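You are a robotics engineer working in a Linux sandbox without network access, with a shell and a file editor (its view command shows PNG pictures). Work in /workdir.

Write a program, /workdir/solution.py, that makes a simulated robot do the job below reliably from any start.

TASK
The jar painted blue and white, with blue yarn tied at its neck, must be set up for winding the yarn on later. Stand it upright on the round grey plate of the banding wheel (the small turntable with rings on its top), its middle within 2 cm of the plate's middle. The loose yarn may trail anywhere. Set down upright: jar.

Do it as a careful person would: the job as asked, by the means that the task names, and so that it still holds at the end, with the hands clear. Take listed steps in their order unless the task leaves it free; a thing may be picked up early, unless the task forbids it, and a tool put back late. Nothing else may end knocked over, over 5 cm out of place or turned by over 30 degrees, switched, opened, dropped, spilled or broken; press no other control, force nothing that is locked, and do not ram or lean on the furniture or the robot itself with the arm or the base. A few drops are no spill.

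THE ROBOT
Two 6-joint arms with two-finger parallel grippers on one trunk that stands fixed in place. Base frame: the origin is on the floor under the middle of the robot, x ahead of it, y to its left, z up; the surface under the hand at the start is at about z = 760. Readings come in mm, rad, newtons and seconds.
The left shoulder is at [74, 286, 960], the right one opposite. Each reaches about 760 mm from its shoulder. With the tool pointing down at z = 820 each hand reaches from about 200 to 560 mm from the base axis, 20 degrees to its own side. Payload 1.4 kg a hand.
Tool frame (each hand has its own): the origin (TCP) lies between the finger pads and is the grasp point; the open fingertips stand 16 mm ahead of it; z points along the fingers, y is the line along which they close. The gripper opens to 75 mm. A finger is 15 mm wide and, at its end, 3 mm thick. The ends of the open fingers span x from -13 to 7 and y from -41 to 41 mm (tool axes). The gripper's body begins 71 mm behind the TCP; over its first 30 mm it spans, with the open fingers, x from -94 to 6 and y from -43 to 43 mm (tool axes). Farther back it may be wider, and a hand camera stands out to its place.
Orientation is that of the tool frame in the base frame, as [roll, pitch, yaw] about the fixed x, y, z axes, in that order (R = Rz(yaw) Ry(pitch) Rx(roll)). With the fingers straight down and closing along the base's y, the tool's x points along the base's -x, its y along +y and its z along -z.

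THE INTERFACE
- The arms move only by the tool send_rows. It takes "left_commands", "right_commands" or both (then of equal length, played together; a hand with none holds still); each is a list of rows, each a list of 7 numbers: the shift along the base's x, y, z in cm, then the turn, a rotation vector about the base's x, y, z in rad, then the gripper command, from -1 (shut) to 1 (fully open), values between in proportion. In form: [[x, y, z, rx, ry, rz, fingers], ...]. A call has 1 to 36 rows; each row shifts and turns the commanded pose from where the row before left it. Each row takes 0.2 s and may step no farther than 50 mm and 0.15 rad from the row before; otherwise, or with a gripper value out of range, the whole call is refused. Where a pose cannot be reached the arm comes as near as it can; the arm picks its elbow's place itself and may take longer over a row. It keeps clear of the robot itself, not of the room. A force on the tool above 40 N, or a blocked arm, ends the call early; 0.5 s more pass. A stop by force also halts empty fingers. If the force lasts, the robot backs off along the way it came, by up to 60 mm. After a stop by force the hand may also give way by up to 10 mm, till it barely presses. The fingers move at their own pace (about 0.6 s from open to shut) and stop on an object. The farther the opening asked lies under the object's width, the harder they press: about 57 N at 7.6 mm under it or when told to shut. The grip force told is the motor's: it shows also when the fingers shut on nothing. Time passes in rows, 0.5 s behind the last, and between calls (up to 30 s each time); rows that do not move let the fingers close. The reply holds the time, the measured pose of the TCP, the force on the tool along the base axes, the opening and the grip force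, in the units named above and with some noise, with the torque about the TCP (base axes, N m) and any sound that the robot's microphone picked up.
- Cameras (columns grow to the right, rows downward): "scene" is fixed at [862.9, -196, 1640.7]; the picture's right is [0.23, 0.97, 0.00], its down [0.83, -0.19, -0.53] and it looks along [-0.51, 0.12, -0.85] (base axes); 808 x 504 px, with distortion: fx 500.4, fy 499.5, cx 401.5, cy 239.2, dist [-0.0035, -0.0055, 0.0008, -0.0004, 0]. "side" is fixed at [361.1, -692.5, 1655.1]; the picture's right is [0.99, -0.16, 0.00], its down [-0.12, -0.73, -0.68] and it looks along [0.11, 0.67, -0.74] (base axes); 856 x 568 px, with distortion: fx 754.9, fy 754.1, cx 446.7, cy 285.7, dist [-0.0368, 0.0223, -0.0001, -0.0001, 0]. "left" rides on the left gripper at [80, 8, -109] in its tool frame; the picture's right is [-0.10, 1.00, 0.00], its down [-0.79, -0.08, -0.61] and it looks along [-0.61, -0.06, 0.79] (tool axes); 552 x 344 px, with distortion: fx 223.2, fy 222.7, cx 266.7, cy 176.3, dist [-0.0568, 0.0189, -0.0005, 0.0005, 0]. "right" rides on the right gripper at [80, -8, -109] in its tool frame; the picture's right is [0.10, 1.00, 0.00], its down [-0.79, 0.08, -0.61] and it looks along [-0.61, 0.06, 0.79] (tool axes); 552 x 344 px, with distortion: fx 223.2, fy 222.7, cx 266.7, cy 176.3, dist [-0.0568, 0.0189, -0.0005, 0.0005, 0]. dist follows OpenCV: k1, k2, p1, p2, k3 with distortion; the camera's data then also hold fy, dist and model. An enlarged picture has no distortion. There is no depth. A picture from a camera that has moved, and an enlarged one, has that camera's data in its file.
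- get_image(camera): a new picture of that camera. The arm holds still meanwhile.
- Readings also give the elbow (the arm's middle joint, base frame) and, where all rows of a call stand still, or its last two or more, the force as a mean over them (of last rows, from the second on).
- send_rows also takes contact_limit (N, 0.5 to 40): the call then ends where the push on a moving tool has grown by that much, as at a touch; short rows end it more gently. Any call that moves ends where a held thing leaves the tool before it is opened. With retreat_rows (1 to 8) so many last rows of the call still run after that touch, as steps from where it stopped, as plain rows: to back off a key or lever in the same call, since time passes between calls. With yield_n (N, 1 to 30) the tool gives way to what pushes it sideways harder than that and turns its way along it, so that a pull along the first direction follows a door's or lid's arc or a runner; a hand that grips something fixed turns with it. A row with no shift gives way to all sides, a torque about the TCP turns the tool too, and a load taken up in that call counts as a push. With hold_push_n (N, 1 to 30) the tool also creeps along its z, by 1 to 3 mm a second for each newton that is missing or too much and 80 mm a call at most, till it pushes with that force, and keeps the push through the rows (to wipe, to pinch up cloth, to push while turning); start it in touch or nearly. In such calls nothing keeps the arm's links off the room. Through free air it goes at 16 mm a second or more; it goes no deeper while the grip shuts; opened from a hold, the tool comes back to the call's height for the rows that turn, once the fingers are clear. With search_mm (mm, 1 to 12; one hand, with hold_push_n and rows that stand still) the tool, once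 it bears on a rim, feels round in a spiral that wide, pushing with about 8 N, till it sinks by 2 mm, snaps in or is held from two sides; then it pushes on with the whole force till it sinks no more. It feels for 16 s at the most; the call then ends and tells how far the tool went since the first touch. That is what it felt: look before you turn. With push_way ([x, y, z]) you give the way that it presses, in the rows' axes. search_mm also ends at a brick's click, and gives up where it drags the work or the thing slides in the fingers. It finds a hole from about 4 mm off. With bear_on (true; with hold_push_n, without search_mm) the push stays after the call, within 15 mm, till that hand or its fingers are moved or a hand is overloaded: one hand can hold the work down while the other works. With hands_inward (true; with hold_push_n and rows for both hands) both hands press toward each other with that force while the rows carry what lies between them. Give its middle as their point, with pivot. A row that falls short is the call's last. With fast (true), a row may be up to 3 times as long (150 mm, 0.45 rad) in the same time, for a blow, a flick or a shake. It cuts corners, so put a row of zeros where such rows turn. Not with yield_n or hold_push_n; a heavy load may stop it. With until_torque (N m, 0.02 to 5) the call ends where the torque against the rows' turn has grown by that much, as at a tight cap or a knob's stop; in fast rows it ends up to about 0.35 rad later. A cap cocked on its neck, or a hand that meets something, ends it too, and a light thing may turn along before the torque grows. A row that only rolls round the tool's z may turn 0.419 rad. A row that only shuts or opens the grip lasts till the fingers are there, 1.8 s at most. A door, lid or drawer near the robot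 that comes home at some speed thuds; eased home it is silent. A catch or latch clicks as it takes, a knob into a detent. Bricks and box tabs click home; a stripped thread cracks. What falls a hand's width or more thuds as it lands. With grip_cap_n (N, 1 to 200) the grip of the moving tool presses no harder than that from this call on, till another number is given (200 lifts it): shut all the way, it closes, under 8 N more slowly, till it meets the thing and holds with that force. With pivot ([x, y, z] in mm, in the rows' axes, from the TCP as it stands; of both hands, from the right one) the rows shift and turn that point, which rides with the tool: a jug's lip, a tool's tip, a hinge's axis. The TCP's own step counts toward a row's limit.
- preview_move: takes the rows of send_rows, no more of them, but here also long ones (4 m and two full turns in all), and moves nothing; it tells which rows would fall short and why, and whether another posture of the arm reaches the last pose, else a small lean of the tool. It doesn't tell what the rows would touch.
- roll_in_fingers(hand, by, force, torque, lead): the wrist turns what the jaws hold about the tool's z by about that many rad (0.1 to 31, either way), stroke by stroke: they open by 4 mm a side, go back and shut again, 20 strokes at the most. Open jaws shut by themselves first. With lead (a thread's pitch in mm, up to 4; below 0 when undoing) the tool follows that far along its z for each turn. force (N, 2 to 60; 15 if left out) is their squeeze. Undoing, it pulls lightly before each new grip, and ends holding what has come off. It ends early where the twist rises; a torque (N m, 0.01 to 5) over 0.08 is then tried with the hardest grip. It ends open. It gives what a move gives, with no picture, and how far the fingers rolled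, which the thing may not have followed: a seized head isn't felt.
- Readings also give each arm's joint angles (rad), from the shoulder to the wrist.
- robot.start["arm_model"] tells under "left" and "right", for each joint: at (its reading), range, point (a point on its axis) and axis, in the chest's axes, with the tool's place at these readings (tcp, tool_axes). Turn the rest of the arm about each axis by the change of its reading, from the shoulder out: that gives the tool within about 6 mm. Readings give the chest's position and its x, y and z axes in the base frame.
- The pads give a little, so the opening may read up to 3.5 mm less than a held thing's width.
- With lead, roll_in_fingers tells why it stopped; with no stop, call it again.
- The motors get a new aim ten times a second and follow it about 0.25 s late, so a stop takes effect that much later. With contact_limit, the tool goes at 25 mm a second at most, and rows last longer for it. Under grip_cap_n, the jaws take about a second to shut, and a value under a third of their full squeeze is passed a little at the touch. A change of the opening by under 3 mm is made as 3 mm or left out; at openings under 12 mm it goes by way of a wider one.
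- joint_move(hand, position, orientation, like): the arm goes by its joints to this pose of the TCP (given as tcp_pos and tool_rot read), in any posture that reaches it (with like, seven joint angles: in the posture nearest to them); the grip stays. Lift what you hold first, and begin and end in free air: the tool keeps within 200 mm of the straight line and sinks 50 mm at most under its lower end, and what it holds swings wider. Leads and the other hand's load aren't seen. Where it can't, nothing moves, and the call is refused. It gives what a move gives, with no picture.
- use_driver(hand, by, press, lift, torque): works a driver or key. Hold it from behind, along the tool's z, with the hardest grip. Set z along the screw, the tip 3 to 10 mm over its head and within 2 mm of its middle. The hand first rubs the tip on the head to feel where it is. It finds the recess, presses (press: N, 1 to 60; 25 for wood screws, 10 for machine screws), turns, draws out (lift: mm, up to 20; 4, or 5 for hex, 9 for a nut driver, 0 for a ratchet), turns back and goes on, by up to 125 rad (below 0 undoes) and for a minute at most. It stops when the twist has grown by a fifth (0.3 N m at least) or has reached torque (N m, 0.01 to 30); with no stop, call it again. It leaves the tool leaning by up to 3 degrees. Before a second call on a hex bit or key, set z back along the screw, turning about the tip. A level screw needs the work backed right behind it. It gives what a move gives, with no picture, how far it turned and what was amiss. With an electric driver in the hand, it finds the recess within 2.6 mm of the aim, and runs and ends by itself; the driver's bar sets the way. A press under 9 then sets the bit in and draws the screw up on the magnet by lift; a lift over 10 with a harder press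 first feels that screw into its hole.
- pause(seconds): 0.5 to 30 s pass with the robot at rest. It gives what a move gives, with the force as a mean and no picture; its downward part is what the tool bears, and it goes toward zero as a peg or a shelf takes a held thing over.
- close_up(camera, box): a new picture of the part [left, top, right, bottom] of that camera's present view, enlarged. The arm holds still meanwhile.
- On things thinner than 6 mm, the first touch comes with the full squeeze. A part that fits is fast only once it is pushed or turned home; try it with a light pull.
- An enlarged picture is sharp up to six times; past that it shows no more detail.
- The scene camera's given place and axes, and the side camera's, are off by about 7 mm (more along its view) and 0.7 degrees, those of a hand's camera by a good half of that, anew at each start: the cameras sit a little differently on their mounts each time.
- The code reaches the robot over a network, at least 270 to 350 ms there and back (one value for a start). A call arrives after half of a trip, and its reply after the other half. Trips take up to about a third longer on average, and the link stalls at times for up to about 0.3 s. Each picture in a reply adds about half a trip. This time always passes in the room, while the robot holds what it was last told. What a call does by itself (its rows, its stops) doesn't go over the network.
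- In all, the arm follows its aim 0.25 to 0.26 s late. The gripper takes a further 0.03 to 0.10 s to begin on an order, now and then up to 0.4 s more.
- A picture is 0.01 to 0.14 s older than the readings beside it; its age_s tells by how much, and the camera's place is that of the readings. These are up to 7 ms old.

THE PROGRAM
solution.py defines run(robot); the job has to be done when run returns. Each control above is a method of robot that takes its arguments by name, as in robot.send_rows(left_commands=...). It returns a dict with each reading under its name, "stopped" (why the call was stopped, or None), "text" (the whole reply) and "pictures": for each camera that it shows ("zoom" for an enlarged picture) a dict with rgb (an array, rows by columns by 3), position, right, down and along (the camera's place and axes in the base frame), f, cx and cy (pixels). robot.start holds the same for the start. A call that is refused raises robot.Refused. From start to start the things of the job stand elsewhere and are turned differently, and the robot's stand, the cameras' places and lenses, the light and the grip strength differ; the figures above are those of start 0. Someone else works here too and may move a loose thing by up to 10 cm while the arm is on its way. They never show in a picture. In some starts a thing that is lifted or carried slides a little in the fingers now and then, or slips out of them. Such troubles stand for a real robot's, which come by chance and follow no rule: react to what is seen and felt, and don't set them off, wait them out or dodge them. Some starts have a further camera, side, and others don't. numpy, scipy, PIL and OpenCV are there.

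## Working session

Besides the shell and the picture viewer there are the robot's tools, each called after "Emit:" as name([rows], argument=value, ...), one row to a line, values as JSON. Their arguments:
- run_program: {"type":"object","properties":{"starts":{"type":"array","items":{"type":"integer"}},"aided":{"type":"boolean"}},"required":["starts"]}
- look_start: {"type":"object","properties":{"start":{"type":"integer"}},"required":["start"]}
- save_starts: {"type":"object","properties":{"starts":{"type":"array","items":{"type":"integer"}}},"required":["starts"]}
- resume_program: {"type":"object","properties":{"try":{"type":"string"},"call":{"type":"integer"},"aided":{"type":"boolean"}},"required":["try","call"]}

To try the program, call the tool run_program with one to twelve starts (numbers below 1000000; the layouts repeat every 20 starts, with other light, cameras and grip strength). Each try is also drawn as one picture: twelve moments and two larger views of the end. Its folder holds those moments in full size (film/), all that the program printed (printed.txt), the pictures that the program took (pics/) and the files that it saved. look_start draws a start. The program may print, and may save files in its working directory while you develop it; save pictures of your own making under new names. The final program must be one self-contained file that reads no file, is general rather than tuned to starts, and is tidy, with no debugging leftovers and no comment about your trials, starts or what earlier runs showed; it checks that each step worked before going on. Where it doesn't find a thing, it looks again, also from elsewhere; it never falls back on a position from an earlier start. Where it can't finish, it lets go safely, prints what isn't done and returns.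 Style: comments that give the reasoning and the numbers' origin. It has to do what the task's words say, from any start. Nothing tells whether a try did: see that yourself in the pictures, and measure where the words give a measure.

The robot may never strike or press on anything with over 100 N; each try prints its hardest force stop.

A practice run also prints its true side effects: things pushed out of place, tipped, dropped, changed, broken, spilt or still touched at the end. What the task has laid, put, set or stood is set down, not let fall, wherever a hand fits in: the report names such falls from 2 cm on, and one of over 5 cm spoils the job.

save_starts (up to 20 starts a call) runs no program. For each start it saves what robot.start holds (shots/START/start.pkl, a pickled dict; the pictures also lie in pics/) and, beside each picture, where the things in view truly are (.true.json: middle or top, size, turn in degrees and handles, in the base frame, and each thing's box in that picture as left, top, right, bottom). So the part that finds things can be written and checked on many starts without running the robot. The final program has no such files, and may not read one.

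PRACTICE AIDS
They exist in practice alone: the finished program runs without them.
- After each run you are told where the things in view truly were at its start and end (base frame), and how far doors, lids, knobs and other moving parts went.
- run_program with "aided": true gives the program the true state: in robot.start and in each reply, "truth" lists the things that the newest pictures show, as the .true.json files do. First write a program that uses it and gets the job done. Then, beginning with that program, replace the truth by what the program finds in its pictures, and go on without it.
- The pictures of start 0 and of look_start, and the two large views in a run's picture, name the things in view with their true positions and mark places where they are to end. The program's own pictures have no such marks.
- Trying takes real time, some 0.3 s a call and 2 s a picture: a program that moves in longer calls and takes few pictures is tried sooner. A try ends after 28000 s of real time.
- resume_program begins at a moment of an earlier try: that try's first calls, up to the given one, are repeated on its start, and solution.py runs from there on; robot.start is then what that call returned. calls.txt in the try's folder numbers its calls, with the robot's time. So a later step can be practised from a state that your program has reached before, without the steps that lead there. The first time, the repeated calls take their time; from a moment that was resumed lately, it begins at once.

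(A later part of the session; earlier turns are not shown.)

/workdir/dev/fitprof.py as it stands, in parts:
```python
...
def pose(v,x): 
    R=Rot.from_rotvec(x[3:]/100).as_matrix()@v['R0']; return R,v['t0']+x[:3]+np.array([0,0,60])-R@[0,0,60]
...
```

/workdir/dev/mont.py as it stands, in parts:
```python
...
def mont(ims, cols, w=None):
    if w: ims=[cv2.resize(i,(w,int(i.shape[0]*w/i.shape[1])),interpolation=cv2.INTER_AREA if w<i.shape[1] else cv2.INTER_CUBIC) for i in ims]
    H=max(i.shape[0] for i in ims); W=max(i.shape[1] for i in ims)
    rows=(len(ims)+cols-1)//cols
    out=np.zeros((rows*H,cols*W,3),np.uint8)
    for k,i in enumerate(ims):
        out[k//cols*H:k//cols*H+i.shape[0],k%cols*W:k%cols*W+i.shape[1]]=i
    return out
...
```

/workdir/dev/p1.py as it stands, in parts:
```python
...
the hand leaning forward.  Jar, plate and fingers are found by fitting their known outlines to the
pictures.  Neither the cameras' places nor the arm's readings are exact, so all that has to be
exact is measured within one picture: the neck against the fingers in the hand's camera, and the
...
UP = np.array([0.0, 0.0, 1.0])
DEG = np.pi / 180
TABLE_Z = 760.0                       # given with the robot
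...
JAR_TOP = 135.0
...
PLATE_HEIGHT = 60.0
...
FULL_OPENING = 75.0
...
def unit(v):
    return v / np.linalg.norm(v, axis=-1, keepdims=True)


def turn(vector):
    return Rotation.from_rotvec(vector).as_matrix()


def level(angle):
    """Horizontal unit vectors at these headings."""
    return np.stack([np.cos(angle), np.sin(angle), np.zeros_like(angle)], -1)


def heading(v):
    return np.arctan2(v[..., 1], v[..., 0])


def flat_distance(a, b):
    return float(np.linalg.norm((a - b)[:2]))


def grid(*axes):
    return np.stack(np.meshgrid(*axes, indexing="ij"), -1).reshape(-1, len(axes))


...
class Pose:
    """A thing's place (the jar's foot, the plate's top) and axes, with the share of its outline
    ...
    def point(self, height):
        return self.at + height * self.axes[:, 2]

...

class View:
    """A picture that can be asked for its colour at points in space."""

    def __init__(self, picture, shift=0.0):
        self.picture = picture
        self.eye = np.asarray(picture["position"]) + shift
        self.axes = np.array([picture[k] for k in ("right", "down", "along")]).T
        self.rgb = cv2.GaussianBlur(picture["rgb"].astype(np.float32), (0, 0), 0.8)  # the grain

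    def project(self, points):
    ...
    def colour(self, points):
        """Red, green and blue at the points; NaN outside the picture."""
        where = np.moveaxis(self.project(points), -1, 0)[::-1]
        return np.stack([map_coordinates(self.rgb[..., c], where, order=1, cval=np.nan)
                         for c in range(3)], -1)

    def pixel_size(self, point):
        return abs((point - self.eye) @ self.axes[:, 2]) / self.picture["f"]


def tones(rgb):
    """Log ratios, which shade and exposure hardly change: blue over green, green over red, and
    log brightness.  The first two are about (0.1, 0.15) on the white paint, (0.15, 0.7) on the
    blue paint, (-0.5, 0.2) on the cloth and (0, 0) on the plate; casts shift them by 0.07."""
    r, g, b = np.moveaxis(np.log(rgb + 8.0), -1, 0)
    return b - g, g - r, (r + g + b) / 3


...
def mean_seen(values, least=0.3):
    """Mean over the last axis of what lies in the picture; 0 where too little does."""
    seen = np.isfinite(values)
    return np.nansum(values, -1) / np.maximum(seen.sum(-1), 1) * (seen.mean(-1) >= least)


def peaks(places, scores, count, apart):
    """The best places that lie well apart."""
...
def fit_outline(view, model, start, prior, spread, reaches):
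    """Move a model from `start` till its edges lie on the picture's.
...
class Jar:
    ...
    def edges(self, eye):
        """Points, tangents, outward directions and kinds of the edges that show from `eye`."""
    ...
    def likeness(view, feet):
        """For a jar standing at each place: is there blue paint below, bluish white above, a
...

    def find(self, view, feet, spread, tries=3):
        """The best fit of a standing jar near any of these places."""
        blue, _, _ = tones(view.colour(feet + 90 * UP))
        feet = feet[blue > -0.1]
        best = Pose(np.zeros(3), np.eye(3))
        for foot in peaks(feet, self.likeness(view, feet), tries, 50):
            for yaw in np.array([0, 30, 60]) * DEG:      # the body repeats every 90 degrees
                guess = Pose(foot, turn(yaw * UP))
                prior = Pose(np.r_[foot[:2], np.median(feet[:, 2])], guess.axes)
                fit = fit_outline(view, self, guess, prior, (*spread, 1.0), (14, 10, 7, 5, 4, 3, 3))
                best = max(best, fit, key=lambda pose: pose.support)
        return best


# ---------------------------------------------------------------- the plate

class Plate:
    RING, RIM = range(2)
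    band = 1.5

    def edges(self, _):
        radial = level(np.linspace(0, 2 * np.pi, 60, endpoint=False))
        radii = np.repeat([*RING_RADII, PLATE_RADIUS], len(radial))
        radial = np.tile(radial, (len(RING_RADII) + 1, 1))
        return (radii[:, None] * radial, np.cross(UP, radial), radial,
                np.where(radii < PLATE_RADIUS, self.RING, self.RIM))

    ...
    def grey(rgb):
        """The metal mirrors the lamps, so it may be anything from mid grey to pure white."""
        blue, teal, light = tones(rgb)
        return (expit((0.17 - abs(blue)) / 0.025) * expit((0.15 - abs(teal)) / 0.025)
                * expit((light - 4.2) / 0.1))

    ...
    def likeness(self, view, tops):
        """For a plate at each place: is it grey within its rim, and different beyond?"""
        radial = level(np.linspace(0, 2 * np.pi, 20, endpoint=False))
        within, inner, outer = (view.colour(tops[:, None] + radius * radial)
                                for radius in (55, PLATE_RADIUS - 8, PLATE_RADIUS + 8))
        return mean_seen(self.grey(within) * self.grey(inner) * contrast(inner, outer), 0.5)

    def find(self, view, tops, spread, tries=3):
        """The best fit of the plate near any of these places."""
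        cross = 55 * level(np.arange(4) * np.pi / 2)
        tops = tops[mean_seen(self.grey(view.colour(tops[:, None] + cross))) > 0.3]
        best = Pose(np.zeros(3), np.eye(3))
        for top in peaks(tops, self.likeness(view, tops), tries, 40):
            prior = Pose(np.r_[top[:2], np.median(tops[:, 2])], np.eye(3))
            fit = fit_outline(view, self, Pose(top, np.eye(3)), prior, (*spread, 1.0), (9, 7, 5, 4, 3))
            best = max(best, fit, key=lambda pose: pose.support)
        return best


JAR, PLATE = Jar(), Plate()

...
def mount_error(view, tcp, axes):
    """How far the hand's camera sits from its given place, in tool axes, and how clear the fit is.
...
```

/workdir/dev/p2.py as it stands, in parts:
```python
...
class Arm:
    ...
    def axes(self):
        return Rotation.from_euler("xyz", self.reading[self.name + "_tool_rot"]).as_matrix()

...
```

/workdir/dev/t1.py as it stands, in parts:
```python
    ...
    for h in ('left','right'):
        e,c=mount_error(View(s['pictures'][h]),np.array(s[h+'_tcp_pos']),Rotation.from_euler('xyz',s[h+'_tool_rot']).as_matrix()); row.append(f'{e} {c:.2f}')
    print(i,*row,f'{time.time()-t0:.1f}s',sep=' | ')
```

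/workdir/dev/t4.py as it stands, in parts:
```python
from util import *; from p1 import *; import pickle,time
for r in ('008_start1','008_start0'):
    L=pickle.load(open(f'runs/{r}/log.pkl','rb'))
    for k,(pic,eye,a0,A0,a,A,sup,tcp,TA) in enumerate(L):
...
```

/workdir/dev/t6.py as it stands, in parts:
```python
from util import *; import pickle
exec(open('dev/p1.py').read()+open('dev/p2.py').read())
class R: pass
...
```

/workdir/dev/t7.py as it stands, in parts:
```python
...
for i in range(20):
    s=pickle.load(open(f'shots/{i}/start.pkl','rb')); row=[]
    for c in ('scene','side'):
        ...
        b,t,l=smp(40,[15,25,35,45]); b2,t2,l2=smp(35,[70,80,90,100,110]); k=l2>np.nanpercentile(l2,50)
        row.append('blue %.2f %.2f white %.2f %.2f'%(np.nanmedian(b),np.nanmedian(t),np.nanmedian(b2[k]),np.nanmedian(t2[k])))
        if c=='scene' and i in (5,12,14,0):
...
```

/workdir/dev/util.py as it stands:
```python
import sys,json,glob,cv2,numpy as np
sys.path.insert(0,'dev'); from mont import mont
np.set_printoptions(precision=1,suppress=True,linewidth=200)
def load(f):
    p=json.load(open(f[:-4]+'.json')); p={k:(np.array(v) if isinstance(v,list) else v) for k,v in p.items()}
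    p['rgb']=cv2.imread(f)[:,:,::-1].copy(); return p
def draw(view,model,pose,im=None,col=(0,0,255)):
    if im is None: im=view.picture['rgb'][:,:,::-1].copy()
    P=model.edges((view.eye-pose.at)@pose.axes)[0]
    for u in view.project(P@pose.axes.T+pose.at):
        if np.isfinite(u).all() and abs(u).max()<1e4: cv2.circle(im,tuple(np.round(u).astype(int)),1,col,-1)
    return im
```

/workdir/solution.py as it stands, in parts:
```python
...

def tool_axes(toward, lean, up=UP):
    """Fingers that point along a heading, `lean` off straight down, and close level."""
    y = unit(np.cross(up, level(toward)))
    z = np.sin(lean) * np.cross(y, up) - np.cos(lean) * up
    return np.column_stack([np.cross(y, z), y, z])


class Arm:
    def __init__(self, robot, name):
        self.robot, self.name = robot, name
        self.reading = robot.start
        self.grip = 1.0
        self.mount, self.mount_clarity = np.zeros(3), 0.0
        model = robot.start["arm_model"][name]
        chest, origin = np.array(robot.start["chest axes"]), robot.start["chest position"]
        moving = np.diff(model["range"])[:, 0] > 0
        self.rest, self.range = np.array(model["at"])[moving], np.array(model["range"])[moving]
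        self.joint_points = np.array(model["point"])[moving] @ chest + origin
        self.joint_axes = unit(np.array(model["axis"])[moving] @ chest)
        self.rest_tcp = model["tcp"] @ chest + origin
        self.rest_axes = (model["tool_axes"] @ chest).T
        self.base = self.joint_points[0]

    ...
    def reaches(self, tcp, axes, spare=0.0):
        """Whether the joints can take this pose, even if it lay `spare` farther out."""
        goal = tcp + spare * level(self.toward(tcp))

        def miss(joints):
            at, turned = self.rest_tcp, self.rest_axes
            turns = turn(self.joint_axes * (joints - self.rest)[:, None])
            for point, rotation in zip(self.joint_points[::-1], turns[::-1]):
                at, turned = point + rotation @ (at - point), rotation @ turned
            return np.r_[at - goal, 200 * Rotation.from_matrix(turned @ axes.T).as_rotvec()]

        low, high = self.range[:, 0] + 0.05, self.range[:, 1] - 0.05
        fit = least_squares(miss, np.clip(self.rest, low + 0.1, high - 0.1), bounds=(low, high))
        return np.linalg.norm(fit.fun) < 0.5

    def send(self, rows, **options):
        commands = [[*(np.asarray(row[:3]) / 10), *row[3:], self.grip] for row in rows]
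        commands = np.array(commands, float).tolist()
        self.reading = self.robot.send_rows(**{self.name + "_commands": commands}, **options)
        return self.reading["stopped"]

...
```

View /workdir/dev/m1.png

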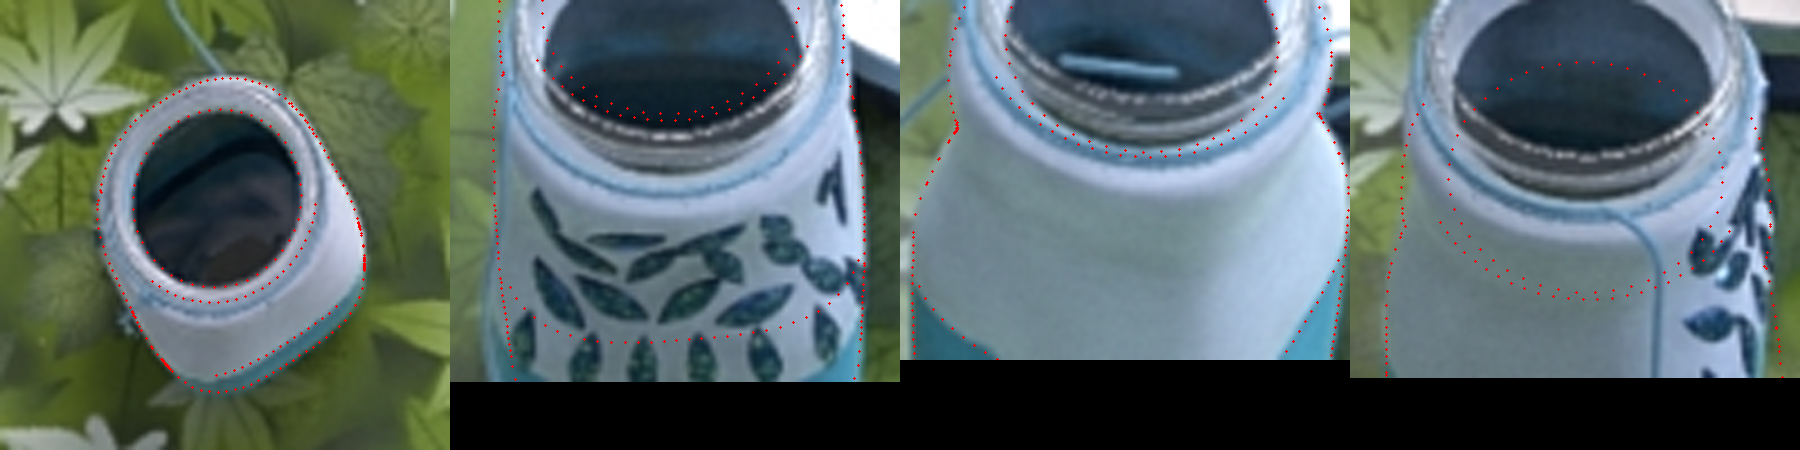

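```bash
cd /workdir; python - <<'E'
s=open('dev/p1.py').read()
old=s[s.index("    def find(self, view, feet, spread, tries=3):"):s.index("# ---------------------------------------------------------------- the plate")]
new='''    def find(self, view, feet, spread, tries=3):
        """The best fit of a standing jar near any of these places."""
        blue, _, _ = tones(view.colour(feet + 90 * UP))
        likely = feet[blue > -0.1]
        yaws = turn(np.outer([0, 30, 60], UP) * DEG)          # the body repeats every 90 degrees

        def fit(foot, axes):
            prior = Pose(np.r_[foot[:2], np.median(feet[:, 2])], axes)
            return fit_outline(view, self, Pose(foot, axes), prior, (*spread, 1.0),
                               (20, 14, 10, 7, 5, 4, 3, 3))

        places = peaks(likely, self.likeness(view, likely), tries, 50)
        best = surest(fit(foot, axes) for foot in places for axes in yaws)
        if 0.1 < best.support < 0.65:
            # Where little of the jar is in view, the fit may have caught on a neighbouring edge.
            around = best.at + 15 * level(np.arange(6) * np.pi / 3)
            best = surest([best, *(fit(foot, yaws[k % 3]) for k, foot in enumerate(around))])
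        return best


'''
s=s.replace(old,new)
s=s.replace('''class View:
    """A picture''','''def surest(poses):
    return max(poses, key=lambda pose: pose.support, default=Pose(np.zeros(3), np.eye(3)))


class View:
    """A picture''')
old=s[s.index("        best = Pose(np.zeros(3), np.eye(3))\n        for top in peaks"):s.index("JAR, PLATE = Jar()")]
new='''        likely = tops[mean_seen(self.grey(view.colour(tops[:, None] + cross))) > 0.3]

        def fit(top):
            prior = Pose(np.r_[top[:2], np.median(tops[:, 2])], np.eye(3))
            return fit_outline(view, self, Pose(top, np.eye(3)), prior, (*spread, 1.0),
                               (9, 7, 5, 4, 3))

        return surest(map(fit, peaks(likely, self.likeness(view, likely), tries, 40)))


'''
s=s.replace(old,new).replace("        tops = tops[mean_seen(self.grey(view.colour(tops[:, None] + cross))) > 0.3]\n","")
open('dev/p1.py','w').write(s)
E
python dev/t1.py 2>&1 | awk -F'|' '{print $1,$2,$3,$NF}' | cut -c1-170
```

```text
0   J[ 5.7 -4.8  7.6] 0.61 t0.1 y-4 P[ 9.4  0.6 11.5] 0.57   J[ 4.4 -2.3  2. ] 0.80 t0.4 y-0 P[ 6.4 -1.3  4.3] 0.86   1.8s
1   J[-16.   -0.8   1.4] 0.67 t0.5 y0 P[-14.8  -0.9   7.8] 0.70   J[9.1 5.9 0.2] 0.85 t0.6 y0 P[8.6 3.7 1.2] 0.91   1.3s
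2   J[8.7 3.  4.1] 0.67 t0.5 y-2 P[5.6 5.8 9. ] 0.25   J[-11.2  11.6   3.6] 0.66 t0.9 y0 P[-7.8  5.8 10.9] 0.97   1.3s
3   J[ 3.9 13.8  2.4] 0.77 t0.6 y0 P[ 4.3 10.6  6. ] 0.98   J[ 1.7 -9.  -3.4] 0.71 t0.3 y0 P[ 2.8 -7.7  3.5] 0.41   1.4s
4   J[9.9 1.7 2.3] 0.59 t0.7 y-1 P[9.9 4.9 1.4] 0.93   J[-0.  -8.8 -3.8] 0.85 t0.3 y-1 P[ 0.7 -9.7  0.7] 0.68   1.8s
5   J[-12.6   2.9   2. ] 0.35 t0.8 y5 P[ 1.2 -0.9  6.8] 0.90   J[-1.8  2.9  1.1] 0.67 t0.4 y-0 P[-0.7  3.4  3.9] 0.59   1.9s
6   J[-3.8 -3.2  1.4] 0.82 t0.3 y2 P[-3.5 -5.7  4.5] 0.86   J[-13.5  -1.7  -3. ] 0.61 t0.5 y3 P[-12.2  -4.5   1.4] 0.83   1.8s
7   J[ 2.   0.1 -5.5] 0.66 t0.3 y1 P[ 5.1  1.1 -1.5] 0.89   J[-0.8 -4.5 -2.9] 0.77 t0.3 y1 P[ 0.9 -5.3  0.5] 0.83   1.5s
8   J[-10.4 -13.9  -4. ] 0.73 t0.8 y-1 P[ -9. -11.   1.] 0.87   J[-3.2 -4.6 -3.1] 0.68 t0.9 y-0 P[-3.6 -4.6 -4.3] 0.91   1.5s
9   J[-6.   3.2 -7.2] 0.83 t0.9 y-1 P[-5.6  0.2 -7.4] 0.88   J[ 3.9 -1.3  1.4] 0.76 t0.7 y-0 P[ 1.9 -2.1  2.4] 0.93   1.3s
10   J[10.7 -7.3 -0.1] 0.57 t0.2 y-6 P[ 7.4 -7.7 -2.1] 0.86   J[15.9  5.3 -3.3] 0.74 t1.5 y-3 P[15.3  4.7 -5. ] 0.88   1.8s
11   J[ 6.9 -4.1 -5.5] 0.63 t0.7 y-1 P[ 9.1 -4.2 -7.8] 0.67   J[-5.8 -2.2  0.4] 0.73 t0.6 y-1 P[-3.4 -1.6  2.2] 0.89   2.2s
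12   J[-2.3 -9.9 -1.6] 0.72 t0.5 y0 P[ -1.1 -10.3   1.5] 0.78   J[ 1.2 -2.1  2.2] 0.53 t0.4 y2 P[ 0.7 -1.   6.2] 0.92   2.3s
13   J[9.4 4.6 5.8] 0.51 t0.5 y-2 P[10.5  4.6  8.8] 0.89   J[-5.  -1.  -2.6] 0.76 t0.2 y1 P[-3.6 -2.6 -0.9] 0.88   2.0s
14   J[12.2 11.4 -0.9] 0.56 t0.1 y5 P[ 5.1 13.2 -7.3] 0.90   J[ 4.1 -7.1 -0.6] 0.83 t0.2 y1 P[ 2.  -8.5 -0.4] 0.72   1.8s
15   J[-1.8  0.2 -2.5] 0.66 t1.3 y-1 P[-1.6 -0.4  0.1] 0.94   J[ 0.8 -5.2 -6.1] 0.78 t0.8 y3 P[-0.3 -3.6 -3.4] 0.87   1.6s
16   J[ 0.1  3.4 -2.5] 0.73 t0.4 y-2 P[-0.1  4.5 -4.3] 0.90   J[  9.2 -11.1  -3.9] 0.62 t1.2 y-1 P[ 5.1 -7.   3.9] 0.88   1.9s
17   J[  6.5 -12.4  -3.1] 0.71 t1.1 y-1 P[  6.9 -10.   -6.2] 0.95   J[  7.1 -13.1   0.7] 0.66 t0.7 y-2 P[  6.7 -11.7   2.4] 0.90   1.6s
18   J[ 5.2 -5.4  1.6] 0.68 t1.0 y1 P[ 5.7 -4.4 -4.4] 0.79   J[-4.3 12.4 -1.5] 0.67 t0.1 y-0 P[-2.6 15.   1.2] 0.80   1.6s
19   J[-2.6 -5.7 -3.2] 0.65 t1.2 y1 P[-2.7 -6.6 -7.2] 0.88   J[-11.5  -9.   -3.9] 0.67 t0.4 y2 P[-10.6  -7.9   2.3] 0.60   1.5s
```

```bash
cd /workdir; cat > dev/t8.py <<'E'
from util import *; import pickle, p1_old as O, p1 as N
from p1 import *
ims=[]
for i in (5,14,13):
    s=pickle.load(open(f'shots/{i}/start.pkl','rb')); row=[]
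    v=N.View(s['pictures']['scene'])
    G=grid(np.arange(200,1000,6.),np.arange(-600,600,6.),[760.])
    j=O.JAR.find(v,G,(50,7,1*DEG)); n=N.JAR.find(v,G,(50,7,1*DEG)); n2=fit_outline(v,JAR,j,j,(50,7,DEG,1),(5,4,3,3))
    print(i,j.at,j.support,n.at,n.support,n2.at,n2.support, v.eye, v.pixel_size(j.at))
    u=v.project(j.at+80*UP).astype(int); x0,y0=u[0]-80,u[1]-90
    for f in (n,n2):
        im=cv2.resize(v.picture['rgb'][max(y0,0):y0+180,x0:x0+160,::-1],None,fx=2,fy=2,interpolation=cv2.INTER_CUBIC)
        P=JAR.edges((v.eye-f.at)@f.axes)[0]
        for q in v.project(P@f.axes.T+f.at): cv2.circle(im,tuple(np.int32((q-[x0,y0]+.5)*2)),1,(0,0,255),-1)
        ims.append(im)
cv2.imwrite('dev/m1.png',mont(ims,6))
E
python dev/t8.py
```

```text
5 [540.3 -59.  761.7] 0.7013888888888888 [526.4 -56.1 762. ] 0.3476190476190476 [541.2 -59.4 763.6] 0.5384615384615384 [ 911.7 -123.6 1418.7] 1.0261403308118235
14 [560.4 -46.1 754.3] 0.6854838709677419 [564.2 -46.6 759.1] 0.564625850340136 [561.9 -46.  755.7] 0.49324324324324326 [ 954.4 -104.8 1380.7] 1.0072680407243932
13 [545.  -49.9 762. ] 0.66 [546.4 -50.4 765.8] 0.5086705202312138 [546.7 -50.5 765. ] 0.42857142857142855 [ 857.2 -129.2 1461.2] 1.0794061081531676
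```

View /workdir/dev/m1.png

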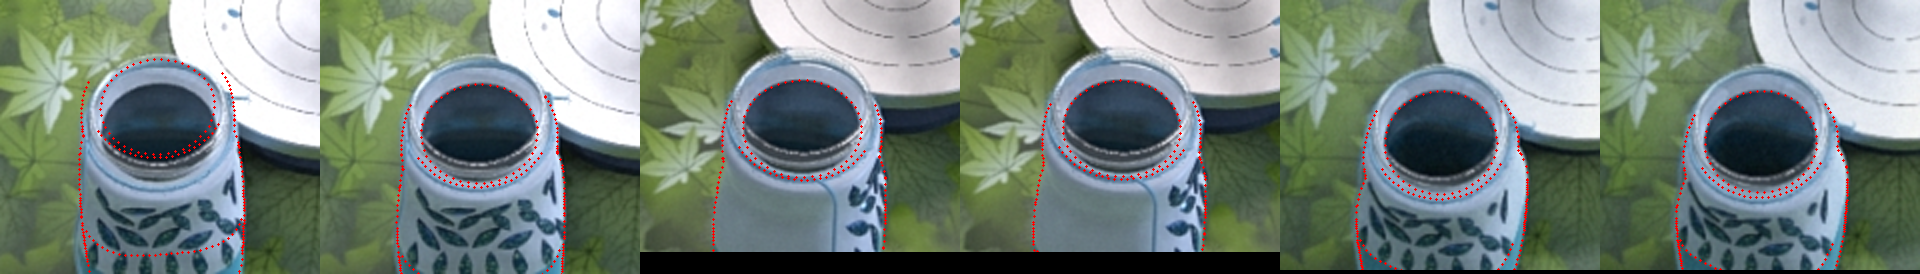

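```bash
cd /workdir; cat > dev/t9.py <<'E'
from util import *; import pickle
import p1; from p1 import *
class J2(Jar):
    def edges(self,eye):
        p,t,o,k=super().edges(eye); m=k!=self.YARN
        return p[m],t[m],o[m],k[m]
J=J2()
ims=[]
for r,ks,yaw in (('008_start0',(0,1,3),-69),('008_start1',(0,1,6),55),('011_start9',(0,1,2),-149)):
    L=pickle.load(open(f'runs/{r}/log.pkl','rb'))
    for k in ks:
        pic,eye,a0,A0,a,A,sup,tcp,TA=L[k]; v=View(pic,eye-pic['position'])
        g=Pose(a,A); g=fit_outline(v,JAR,g,g,(15,15,3*DEG,5*DEG),(14,10,7,5,4,3,2))
        f=fit_outline(v,J,g,g,(15,15,3*DEG,5*DEG),(5,4,3,2,2))
        e=(v.eye-f.at)@f.axes
        print(r,k,'dneck',(f.point(128)-g.point(128)),'elev %.0f'%(np.arcsin(unit(e-125*UP)[2])/DEG),'%.2f %.2f'%(g.support,f.support))
        h,an=np.meshgrid(np.arange(140,110,-0.125),heading(e)+np.linspace(-88,88,620)*DEG,indexing='ij')
        im=np.nan_to_num(v.colour((32*level(an)+h[...,None]*UP)@f.axes.T+f.at))
        im=np.clip(im*160/np.percentile(im,80),0,255).astype(np.uint8)[:,:,::-1].copy()
        for z in (115,120,125,130,135):
            y=int((140-z)*8); im[y,::8]=(0,0,255); cv2.putText(im,str(z),(0,y),0,0.4,(0,0,255),1)
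        cv2.putText(im,f'{r} {k} az {(heading(v.eye-f.at)/DEG-yaw)%360:.0f}',(200,15),0,0.5,(0,255,255),1)
        ims.append(im)
cv2.imwrite('dev/m1.png',mont(ims,3))
E
python dev/t9.py
```

```text
008_start0 0 dneck [ 1.1  0.4 -0.1] elev 30 0.67 0.80
008_start0 1 dneck [-2.8 -0.7  1.8] elev 7 0.62 0.64
008_start0 3 dneck [ 0.5 -0.1  0.2] elev 10 0.78 0.79
008_start1 0 dneck [ 0.8  0.4 -0.1] elev 27 0.76 0.74
008_start1 1 dneck [ 0.4  0.1 -0.3] elev 4 0.74 0.78
008_start1 6 dneck [-0.5  0.2  0.9] elev -2 0.78 0.82
011_start9 0 dneck [ 0.9  0.6 -0.2] elev 29 0.67 0.68
011_start9 1 dneck [-0.3 -0.4  0.3] elev 2 0.73 0.71
011_start9 2 dneck [-0.5 -0.   0.3] elev -3 0.59 0.60
```

View /workdir/dev/m1.png

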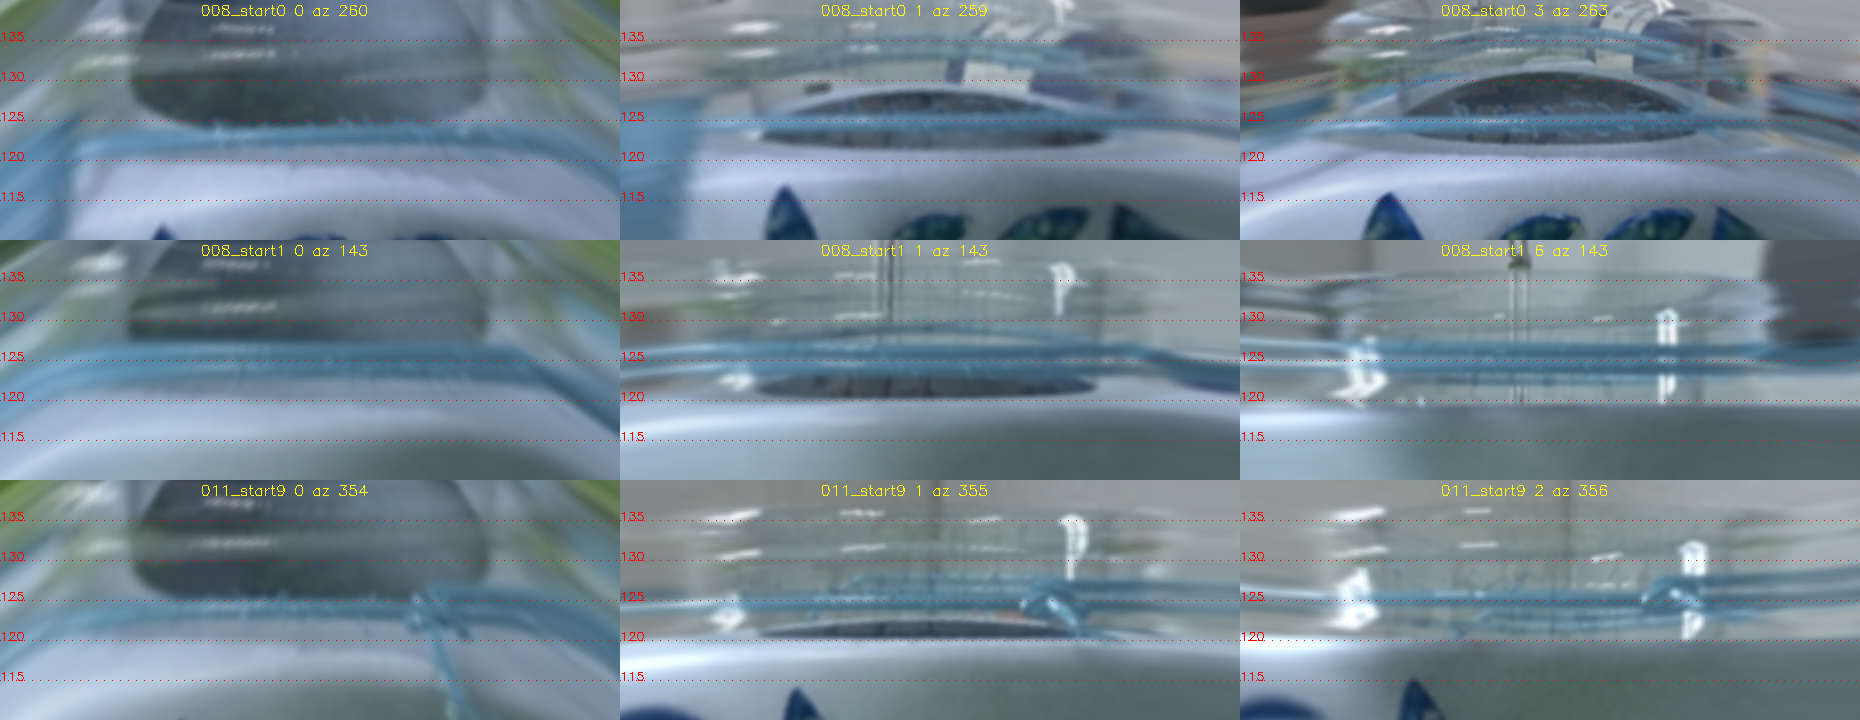

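```bash
cd /workdir; sed -i 's/^YARN_HEIGHT, YARN_RADIUS = .*/YARN_HEIGHT, YARN_RADIUS = 125.0, 33.5   # the turns that are tied round the neck/' dev/p1.py
python dev/t1.py 0 4 5 10 12 13 14 2>&1 | awk -F'|' '{print $1,$2,$3,$NF}' | cut -c1-170
cat > dev/p2.py <<'E'


# ---------------------------------------------------------------- the arms

class Setback(Exception):
    """A step did not work; the job goes on from a fresh look."""


def tool_axes(toward, lean, up=UP):
    """Fingers that point along a heading, `lean` off straight down, and close level."""
    y = unit(np.cross(up, level(toward)))
    z = np.sin(lean) * np.cross(y, up) - np.cos(lean) * up
    return np.column_stack([np.cross(y, z), y, z])


class Arm:
    def __init__(self, robot, name):
        self.robot, self.name = robot, name
        self.reading = robot.start
        self.grip = 1.0
        model = robot.start["arm_model"][name]
        chest, origin = np.array(robot.start["chest axes"]), robot.start["chest position"]
        moving = np.diff(model["range"])[:, 0] > 0
        self.rest, self.range = np.array(model["at"])[moving], np.array(model["range"])[moving]
        self.joint_points = np.array(model["point"])[moving] @ chest + origin
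        self.joint_axes = unit(np.array(model["axis"])[moving] @ chest)
        self.rest_tcp = model["tcp"] @ chest + origin
        self.rest_axes = (model["tool_axes"] @ chest).T
        self.base = self.joint_points[0]

    @property
    def tcp(self):
        return np.array(self.reading[self.name + "_tcp_pos"])

    @property
    def axes(self):
        return Rotation.from_euler("xyz", self.reading[self.name + "_tool_rot"]).as_matrix()

    @property
    def width(self):
        return self.reading[self.name + "_width"]

    def toward(self, point):
        return heading(point - self.base)

    def reaches(self, tcp, axes, spare=0.0):
        """Whether the joints can take this pose, even if it lay `spare` farther out."""
        goal = tcp + spare * level(self.toward(tcp))

        def miss(joints):
            at, turned = self.rest_tcp, self.rest_axes
            turns = turn(self.joint_axes * (joints - self.rest)[:, None])
            for point, rotation in zip(self.joint_points[::-1], turns[::-1]):
                at, turned = point + rotation @ (at - point), rotation @ turned
            return np.r_[at - goal, 200 * Rotation.from_matrix(turned @ axes.T).as_rotvec()]

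        low, high = self.range[:, 0] + 0.05, self.range[:, 1] - 0.05
        fit = least_squares(miss, np.clip(self.rest, low + 0.1, high - 0.1), bounds=(low, high))
        return np.linalg.norm(fit.fun) < 0.5

    def send(self, rows):
        """Play rows of shift (mm) and turn; any stop is a setback."""
        commands = [[*np.divide(row[:3], 10), *row[3:], self.grip] for row in rows]
        self.reading = self.robot.send_rows(
            **{self.name + "_commands": np.array(commands, float).tolist()})
        if self.reading["stopped"]:
            raise Setback(f"the {self.name} arm stopped: {self.reading['stopped']}")

    def move(self, tcp, axes=None, pace=30.0):
        """Add to the command what the hand lacks of a pose, along a straight line, easing in and
        out; `pace` is the longest row."""
        shift = tcp - self.tcp
        twist = np.zeros(3)
        if axes is not None:
            twist = Rotation.from_matrix(axes @ self.axes.T).as_rotvec()
        need = max(np.linalg.norm(shift) / pace, np.linalg.norm(twist) / (pace / 300))
        count = int(np.clip(np.ceil(need * np.pi / 2), 1, 35))
        shares = -np.diff(np.cos(np.linspace(0, np.pi, count + 1))) / 2
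        self.send([*np.outer(shares, np.r_[shift, twist]), np.zeros(6)])

    def settle(self, tcp, axes, within, pace=30.0):
        """Friction and load leave the soft joints short, so ask again for what is missing."""
        for _ in range(4):
            self.move(tcp, axes, pace)
            if np.linalg.norm(tcp - self.tcp) < within:
                break

    def set_grip(self, grip):
        self.grip = grip
        self.send([np.zeros(6)] * 3)


# ---------------------------------------------------------------- the cameras

TABLE = grid(np.arange(200, 1000, 6.0), np.arange(-600, 600, 6.0), [TABLE_Z])
JAR_BOX = grid([-55, 55], [-55, 55], [-10, JAR_TOP + 10])
PLATE_BOX = grid([-95, 95], [-95, 95], [0])


def around(place, span, rises=(0,)):
    steps = np.arange(-span, span + 1, 5.0)
    return place + grid(steps, steps, rises)


def enlarge(robot, name, view, points):
    """A new, enlarged picture of what shows these points in `view`; None if too little does."""
    where, size = view.project(points), view.rgb.shape[1::-1]
    low, high = np.clip(where.min(0), 0, size), np.clip(where.max(0), 0, size)
    if min(high - low) < 20:
        return None
    reply = robot.close_up(camera=name, box=[int(edge) for edge in (*low, *high)])
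    return View(reply["pictures"]["zoom"], view.eye - view.picture["position"])


class HandCamera:
    """What it sees is placed by the arm's readings, and so shares their errors: aiming the hand
    at such a place brings the fingers to the thing itself."""

    def __init__(self, arm):
        self.arm = arm
        self.mount, self.clarity = np.zeros(3), 0.0
        self.last = arm.robot.start["pictures"][arm.name], arm.tcp, arm.axes

    def whole(self):
        arm = self.arm
        picture = arm.robot.get_image(camera=arm.name)["pictures"][arm.name]
        if arm.width > FULL_OPENING - 1:
            mount, clarity = mount_error(View(picture), arm.tcp, arm.axes)
            if clarity > self.clarity:
                self.mount, self.clarity = mount, clarity
        return View(picture, arm.axes @ self.mount)

    def enlarged(self, points):
        arm, (picture, tcp, axes) = self.arm, self.last
        since = arm.axes @ axes.T
        now = {key: since @ picture[key] for key in ("right", "down", "along")}
        now["position"] = arm.tcp + since @ (picture["position"] - tcp)
        return enlarge(arm.robot, arm.name, View(picture | now, arm.axes @ self.mount), points)

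    def search(self, places):
        """The jar anywhere among these places.  The readings may put it 30 mm too high or low."""
        places = np.concatenate([places + rise * UP for rise in (-30, -15, 0, 15, 30)])
        return JAR.find(self.whole(), places, (50, 20, 4 * DEG))

    def track(self, jar):
        """The jar close to where it is expected."""
        across = np.outer([-65, 65], self.arm.axes[:, 1])
        view = self.enlarged(np.concatenate([jar.point(h) + across for h in (-10, JAR_TOP + 15)]))
        if view is None:
            return Pose(jar.at, jar.axes)

        def fit(offset):
            return fit_outline(view, JAR, Pose(jar.at + offset, jar.axes), jar,
                               (15, 15, 1.5 * DEG, 5 * DEG), (14, 10, 7, 5, 4, 3, 2))

        best = fit(0)
        if best.support < 0.55:
            best = surest([best, *map(fit, np.concatenate([10 * np.eye(3), -10 * np.eye(3)]))])
        return best
E
cat > dev/p3.py <<'E'


# ---------------------------------------------------------------- the job

# The grip.  The fingertips' lowest corner (tool axes) is aimed just above the shoulder and a
# little past the jar's axis, so that the pads meet the neck at its full width.
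TIP_CORNER = np.array([6.0, 0.0, 16.0])
GRIP_HEIGHT, GRIP_PAST = 123.0, 8.0
GRIP_WIDTHS = (59.0, 70.0)            # from the glass lip to the yarn; the shoulder reads 72

# Flat fingers overlap the short neck most, but bring the hand's camera, which hangs under them,
# down toward the wheel.  Far places need a flatter hand.
LEANS = np.arange(62.5, 91, 2.5) * DEG
REACH_SPARES = (28.0, 18.0, 8.0)      # under 15 mm from full stretch the arm sways

# Stations of the approach, as (short of the grip, above it, whether to look).  Each joint trails
# its command by up to 10 mm's worth in the way it last went, so every step advances: no joint
# turns back, and small corrections are then followed exactly.
APPROACH = ((90, 25, True), (45, 16, True), (18, 6, True), (7, 2, False), (0, 0, True))

CLEARANCE = 28.0                      # of the carried jar over the plate, for the readings' errors
CENTRED = 13.0                        # the task's 20 mm, less what a picture may be off
SURE = 0.42                           # true fits have a support over 0.5, false ones under 0.35


def grip_pose(arm, jar, lean, short=0.0, above=0.0):
    up = jar.axes[:, 2]
    axes = tool_axes(arm.toward(jar.at), lean, up)
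    corner = jar.point(GRIP_HEIGHT + above) + (GRIP_PAST - short) * np.cross(axes[:, 1], up)
    return corner - axes @ TIP_CORNER, axes


def grip_error(arm, jar):
    """How far the fingertips are beyond, beside and above their place on the neck."""
    up = jar.axes[:, 2]
    ahead = unit(np.cross(arm.axes[:, 1], up))
    corner = arm.tcp + arm.axes @ TIP_CORNER - jar.point(GRIP_HEIGHT)
    return corner @ np.column_stack([ahead, np.cross(up, ahead), up]) - [GRIP_PAST, 0, 0]


class Job:
    def __init__(self, robot):
        self.robot = robot
        self.arms = [Arm(robot, name) for name in ("left", "right")]
        self.hand_cameras = {arm: HandCamera(arm) for arm in self.arms}
        self.fixed = [name for name in ("scene", "side") if name in robot.start["pictures"]]

    # ------------------------------------------------------------ looking

    def fixed_views(self):
        for name in self.fixed:
            yield name, View(self.robot.get_image(camera=name)["pictures"][name])

    def plate_in(self, name, view, jar_rise=0.0):
        """The plate, and the enlarged picture of it and of the room for the jar above it.  Glare
        washes the rings out of the whole picture, but less so out of an enlarged one."""
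        rough = PLATE.find(view, TABLE + PLATE_HEIGHT * UP, (50, 7, DEG))
        if rough.support < 0.1:
            return rough, None
        room = np.concatenate([PLATE_BOX, JAR_BOX + jar_rise * UP])
        close = enlarge(self.robot, name, view, rough.at + room)
        if close is None:
            return rough, None
        return PLATE.find(close, around(rough.at, 20), (30, 7, DEG), 1), close

    @staticmethod
    def jar_over(plate, close, rise=0.0, tilt=2 * DEG):
        return JAR.find(close, around(plate.at, 70, [rise]), (30, 4, tilt), 2)

    def survey(self):
        """The jar and the plate, if possible from the same picture."""
        sights = []
        for name, view in self.fixed_views():
            plate, close = self.plate_in(name, view)
            jar = JAR.find(view, TABLE, (50, 7, DEG))
            if close and plate.support > SURE:
                jar = surest([jar, self.jar_over(plate, close)])
            sights.append((jar, plate))
            note('survey', name, jar, plate)
        jar, plate = max(sights, key=lambda sight: min(pose.support for pose in sight))
        if min(jar.support, plate.support) < SURE:
            jar, plate = map(surest, zip(*sights))
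        return jar, plate

    # ------------------------------------------------------------ moving about

    def look_pose(self, arm, place):
        """A pose above and before a place, from where the hand's camera sees a whole jar there."""
        toward = arm.toward(place)
        axes = tool_axes(toward, 35 * DEG)
        for back in range(150, 400, 20):
            tcp = place + 240 * UP - back * level(toward)
            if arm.reaches(tcp, axes, 25):
                break
        return tcp, axes

    def park(self, arm):
        """Out of the other arm's way and of the cameras' sight, high above the table."""
        side = np.sign(arm.base[1])
        if side * arm.tcp[1] < 400 or arm.tcp[0] > 320:
            arm.move(np.array([250.0, side * 470, 1020]), tool_axes(side * 0.3, 0.0))

    def withdraw(self, arm):
        """Open, and leave upward: drawn straight back, the hand would first dip onto the jar."""
        arm.set_grip(1.0)
        arm.move(arm.tcp + 55 * UP, pace=12)
        arm.move(arm.tcp + 30 * UP - 90 * level(arm.toward(arm.tcp)), pace=20)

    def choose(self, arms, jar, plate):
        """The arm and lean that reach both the jar and the plate with most to spare."""
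        over_plate = Pose(plate.at + CLEARANCE * UP, np.eye(3))
        arms = sorted(arms, key=lambda arm: flat_distance(arm.base, jar.at))
        for spare in REACH_SPARES:
            for lean in LEANS:
                for arm in arms:
                    if all(arm.reaches(*grip_pose(arm, pose, lean), spare)
                           for pose in (jar, over_plate)):
                        return arm, lean
        raise Setback("the jar is out of reach")

    # ------------------------------------------------------------ the steps

    def approach(self, arm, jar, lean):
        """Bring the open fingers round the neck, looking again at each station."""
        for short, above, look in APPROACH:
            arm.move(*grip_pose(arm, jar, lean, short, above), pace=30 if short > 50 else 8)
            if look:
                jar = self.hand_cameras[arm].track(jar)
                note('approach', short, jar, grip_error(arm, jar))
                if jar.support < SURE:
                    raise Setback("the jar is no longer where it was seen")
        return jar

    def grasp(self, arm, jar, lean):
        for _ in range(3):
            jar = self.approach(arm, jar, lean)
            if all(abs(grip_error(arm, jar)) < (5, 3.5, 2.2)):
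                arm.set_grip(-1.0)
                jar = self.hand_cameras[arm].track(jar)
                note('closed', arm.width, jar, grip_error(arm, jar))
                if GRIP_WIDTHS[0] < arm.width < GRIP_WIDTHS[1]:
                    return jar
            self.withdraw(arm)
        raise Setback("the fingers did not get a good grip on the neck")

    def check_hold(self, arm):
        if arm.width < GRIP_WIDTHS[0] - 4:
            raise Setback("the jar slipped out of the fingers")

    def lift(self, arm, rise, aside):
        """The jar's weight bends the arm by some 25 mm and the wrist by 5 degrees.  Taken up in
        small steps, that is made good before the jar swings against the wheel."""
        start, axes = arm.tcp, arm.axes
        for _ in range(6):
            arm.move(np.r_[(start + aside)[:2], arm.tcp[2] + 12], axes, pace=8)
            note('lift', arm.tcp - start, arm.width)
            self.check_hold(arm)
            if arm.tcp[2] > start[2] + 8:
                break
        arm.settle(start + aside + rise * UP, axes, within=6, pace=15)
        self.check_hold(arm)

    def centre(self, arm, axes, landing):
        """Bring the jar's foot over the plate's middle, as seen within one picture."""
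        goal = np.r_[arm.tcp[:2], landing + CLEARANCE]
        for _ in range(5):
            rise, sights = arm.tcp[2] - landing, []
            for name, view in self.fixed_views():
                plate, close = self.plate_in(name, view, rise)
                if close and plate.support > SURE:
                    jar = self.jar_over(plate, close, rise, 4 * DEG)
                    note('centre', name, jar, plate, jar.at - plate.at, rise)
                    if jar.support > SURE:
                        sights.append(plate.at - jar.at)
            if not sights:
                raise Setback("the jar was not seen over the plate")
            off = np.mean(sights, 0)[:2]
            goal[:2] = arm.tcp[:2] + off
            if np.linalg.norm(off) < 6:
                break
            arm.settle(goal, axes, within=4, pace=12)
            self.check_hold(arm)
        return goal

    def set_down(self, arm, goal, axes, landing):
        """Lower the jar till the hand stops following: the force reading, with its friction, is
        too rough to feel a jar of 3 N land."""
        heights = [arm.tcp[2]]
        for _ in range(24):
            arm.move(np.r_[goal[:2], arm.tcp[2] - 5], axes, pace=4)
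            note('down', arm.tcp - [*goal[:2], landing], arm.width, arm.reading[arm.name + '_wrist_force'][2])
            self.check_hold(arm)
            heights.append(arm.tcp[2])
            if len(heights) > 4 and heights[-4] - heights[-1] < 2.5 and heights[-1] < heights[0] - 6:
                break
        # Take the last push back, or the opened hand would drop onto the shoulder.
        arm.send([[0, 0, 5, 0, 0, 0]] * 2)

    def move_jar(self, jar, plate):
        arm, _ = self.choose(self.arms, jar, plate)
        self.arm = arm
        on_plate = jar.at[2] > TABLE_Z + PLATE_HEIGHT / 2
        rise = 0.0 if on_plate else PLATE_HEIGHT
        self.park(self.arms[arm is self.arms[0]])
        arm.move(*self.look_pose(arm, jar.at))
        camera = self.hand_cameras[arm]
        near = TABLE[np.linalg.norm((TABLE - jar.at)[:, :2], axis=1) < 160]
        jar = camera.search(near + (PLATE_HEIGHT - rise) * UP)
        note('far', jar, camera.mount, camera.clarity)
        jar = camera.track(jar) if jar.support > 0.2 else jar
        note('far', jar)
        if jar.support < SURE:
            raise Setback("the hand's camera does not show the jar")
        _, lean = self.choose([arm], jar, plate)
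        note('plan', arm.name, lean / DEG)
        jar = self.grasp(arm, jar, lean)

        landing, axes = arm.tcp[2] + rise, arm.axes
        held = Pose((jar.at - arm.tcp) @ axes, axes.T @ jar.axes)
        self.lift(arm, rise + CLEARANCE, 6 * level(heading(jar.at - plate.at)))
        now = camera.track(Pose(arm.tcp + arm.axes @ held.at, arm.axes @ held.axes))
        note('lifted', arm.width, now, grip_error(arm, now))

        plate = surest([self.plate_in(name, view)[0] for name, view in self.fixed_views()])
        note('plate', plate)
        axes = turn((arm.toward(plate.at) - arm.toward(jar.at)) * UP) @ axes
        goal = np.r_[(plate.at - axes @ held.at)[:2], landing + CLEARANCE]
        arm.settle(goal, axes, within=6, pace=20)
        self.check_hold(arm)
        now = camera.track(Pose(arm.tcp + arm.axes @ held.at, arm.axes @ held.axes))
        note('carried', arm.width, now, grip_error(arm, now))
        goal = self.centre(arm, axes, landing)
        self.set_down(arm, goal, axes, landing)
        note('rest', arm.tcp - [*goal[:2], landing])
        self.withdraw(arm)

    def run(self):
        for _ in range(4):
            jar, plate = self.survey()
            if min(jar.support, plate.support) < SURE:
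                print("not found")
                return
            if abs(jar.at[2] - plate.at[2]) < 20 and flat_distance(jar.at, plate.at) < CENTRED:
                print("done", flat_distance(jar.at, plate.at))
                return
            try:
                self.move_jar(jar, plate)
            except Setback as setback:
                print("SETBACK", setback, self.arm.reading['time'])
                self.withdraw(self.arm)
        print("not done")


def run(robot):
    Job(robot).run()
E
cat > dev/dbg.py <<'E'


# ---- development only
import pickle
np.set_printoptions(precision=1, suppress=True, linewidth=200)
LOG, STATE = [], {}
def note(*items):
    out = []
    for x in items:
        if isinstance(x, Pose): out.append('<%s t%s s%.2f>' % (x.at, x.axes[:2, 2] / DEG, x.support))
        elif isinstance(x, float): out.append('%.1f' % x)
        else: out.append(str(x))
    print('%5.1f' % STATE.get('t', 0), *out, STATE.pop('T', ''))
_track = HandCamera.track
_enl = HandCamera.enlarged
def enl(self, pts):
    STATE['v'] = _enl(self, pts); return STATE['v']
def track(self, jar):
    fit = _track(self, jar); v = STATE['v']
    if v is not None: LOG.append((v.picture, v.eye, jar.at, jar.axes, fit.at, fit.axes, fit.support, self.arm.tcp, self.arm.axes))
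    return fit
HandCamera.track, HandCamera.enlarged = track, enl
class Spy:
    def __init__(self, robot): self._r = robot
    def __getattr__(self, k):
        f = getattr(self._r, k)
        if not callable(f) or isinstance(f, type): return f
        def g(**kw):
            rep = f(**kw); STATE['t'] = rep.get('time', 0)
            if 'sound' in rep.get('text', '').lower() or 'short' in rep.get('text', '').lower(): print('   TEXT', [l for l in rep['text'].split('\n') if 'sound' in l.lower() or 'short' in l.lower()])
            for t in rep.get('truth', []):
                if t['name'] == 'leaf-patterned jar': STATE['T'] = 'T%s %s %s' % (t['centre'][:2], t['foot_top_z'][0], t['tilt'])
            return rep
        return g
_run = run
def run(robot):
    import io, contextlib, traceback
    buf = io.StringIO()
    with contextlib.redirect_stdout(buf):
        try: _run(Spy(robot))
        except Exception: traceback.print_exc(file=buf)
    open('trace.txt', 'w').write(buf.getvalue())
    pickle.dump(LOG, open('log.pkl', 'wb'))
    print('\n'.join(l[:150] for l in buf.getvalue().split('\n') if l and not l[:5].strip().replace('.', '').isdigit()))
E
cat dev/p1.py dev/p2.py dev/p3.py dev/dbg.py > solution.py; python -c "import solution"
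```

```text
0   J[ 5.7 -4.8  7.7] 0.70 t0.1 y-4 P[ 9.4  0.6 11.5] 0.57   J[ 4.7 -2.   1. ] 0.88 t0.2 y-0 P[ 6.4 -1.3  4.3] 0.86   1.8s
4   J[ 8.5  2.6 -1.6] 0.68 t0.3 y-2 P[9.9 4.9 1.4] 0.93   J[-0.  -9.  -4.7] 0.86 t0.6 y-2 P[ 0.7 -9.7  0.7] 0.68   1.5s
5   J[0.1 0.2 0.5] 0.65 t0.4 y-1 P[ 1.2 -0.9  6.8] 0.90   J[-2.2  3.1  0.4] 0.72 t0.6 y-1 P[-0.7  3.4  3.9] 0.59   2.0s
10   J[ 7.9 -6.  -5.2] 0.66 t0.7 y-5 P[ 7.4 -7.7 -2.1] 0.86   J[16.1  6.2 -5.8] 0.74 t0.8 y-3 P[15.3  4.7 -5. ] 0.88   1.8s
12   J[-3.1 -9.4 -4. ] 0.73 t0.5 y-1 P[ -1.1 -10.3   1.5] 0.78   J[ 1.3 -2.1  1.4] 0.66 t0.2 y1 P[ 0.7 -1.   6.2] 0.92   1.5s
13   J[8.2 5.1 2.3] 0.63 t0.3 y-4 P[10.5  4.6  8.8] 0.89   J[-5.1 -1.1 -3.1] 0.79 t0.2 y1 P[-3.6 -2.6 -0.9] 0.88   1.5s
14   J[ 8.5 12.4 -5.8] 0.65 t0.7 y2 P[ 5.1 13.2 -7.3] 0.90   J[ 4.3 -7.1 -0.6] 0.84 t0.0 y1 P[ 2.  -8.5 -0.4] 0.72   1.4s
```

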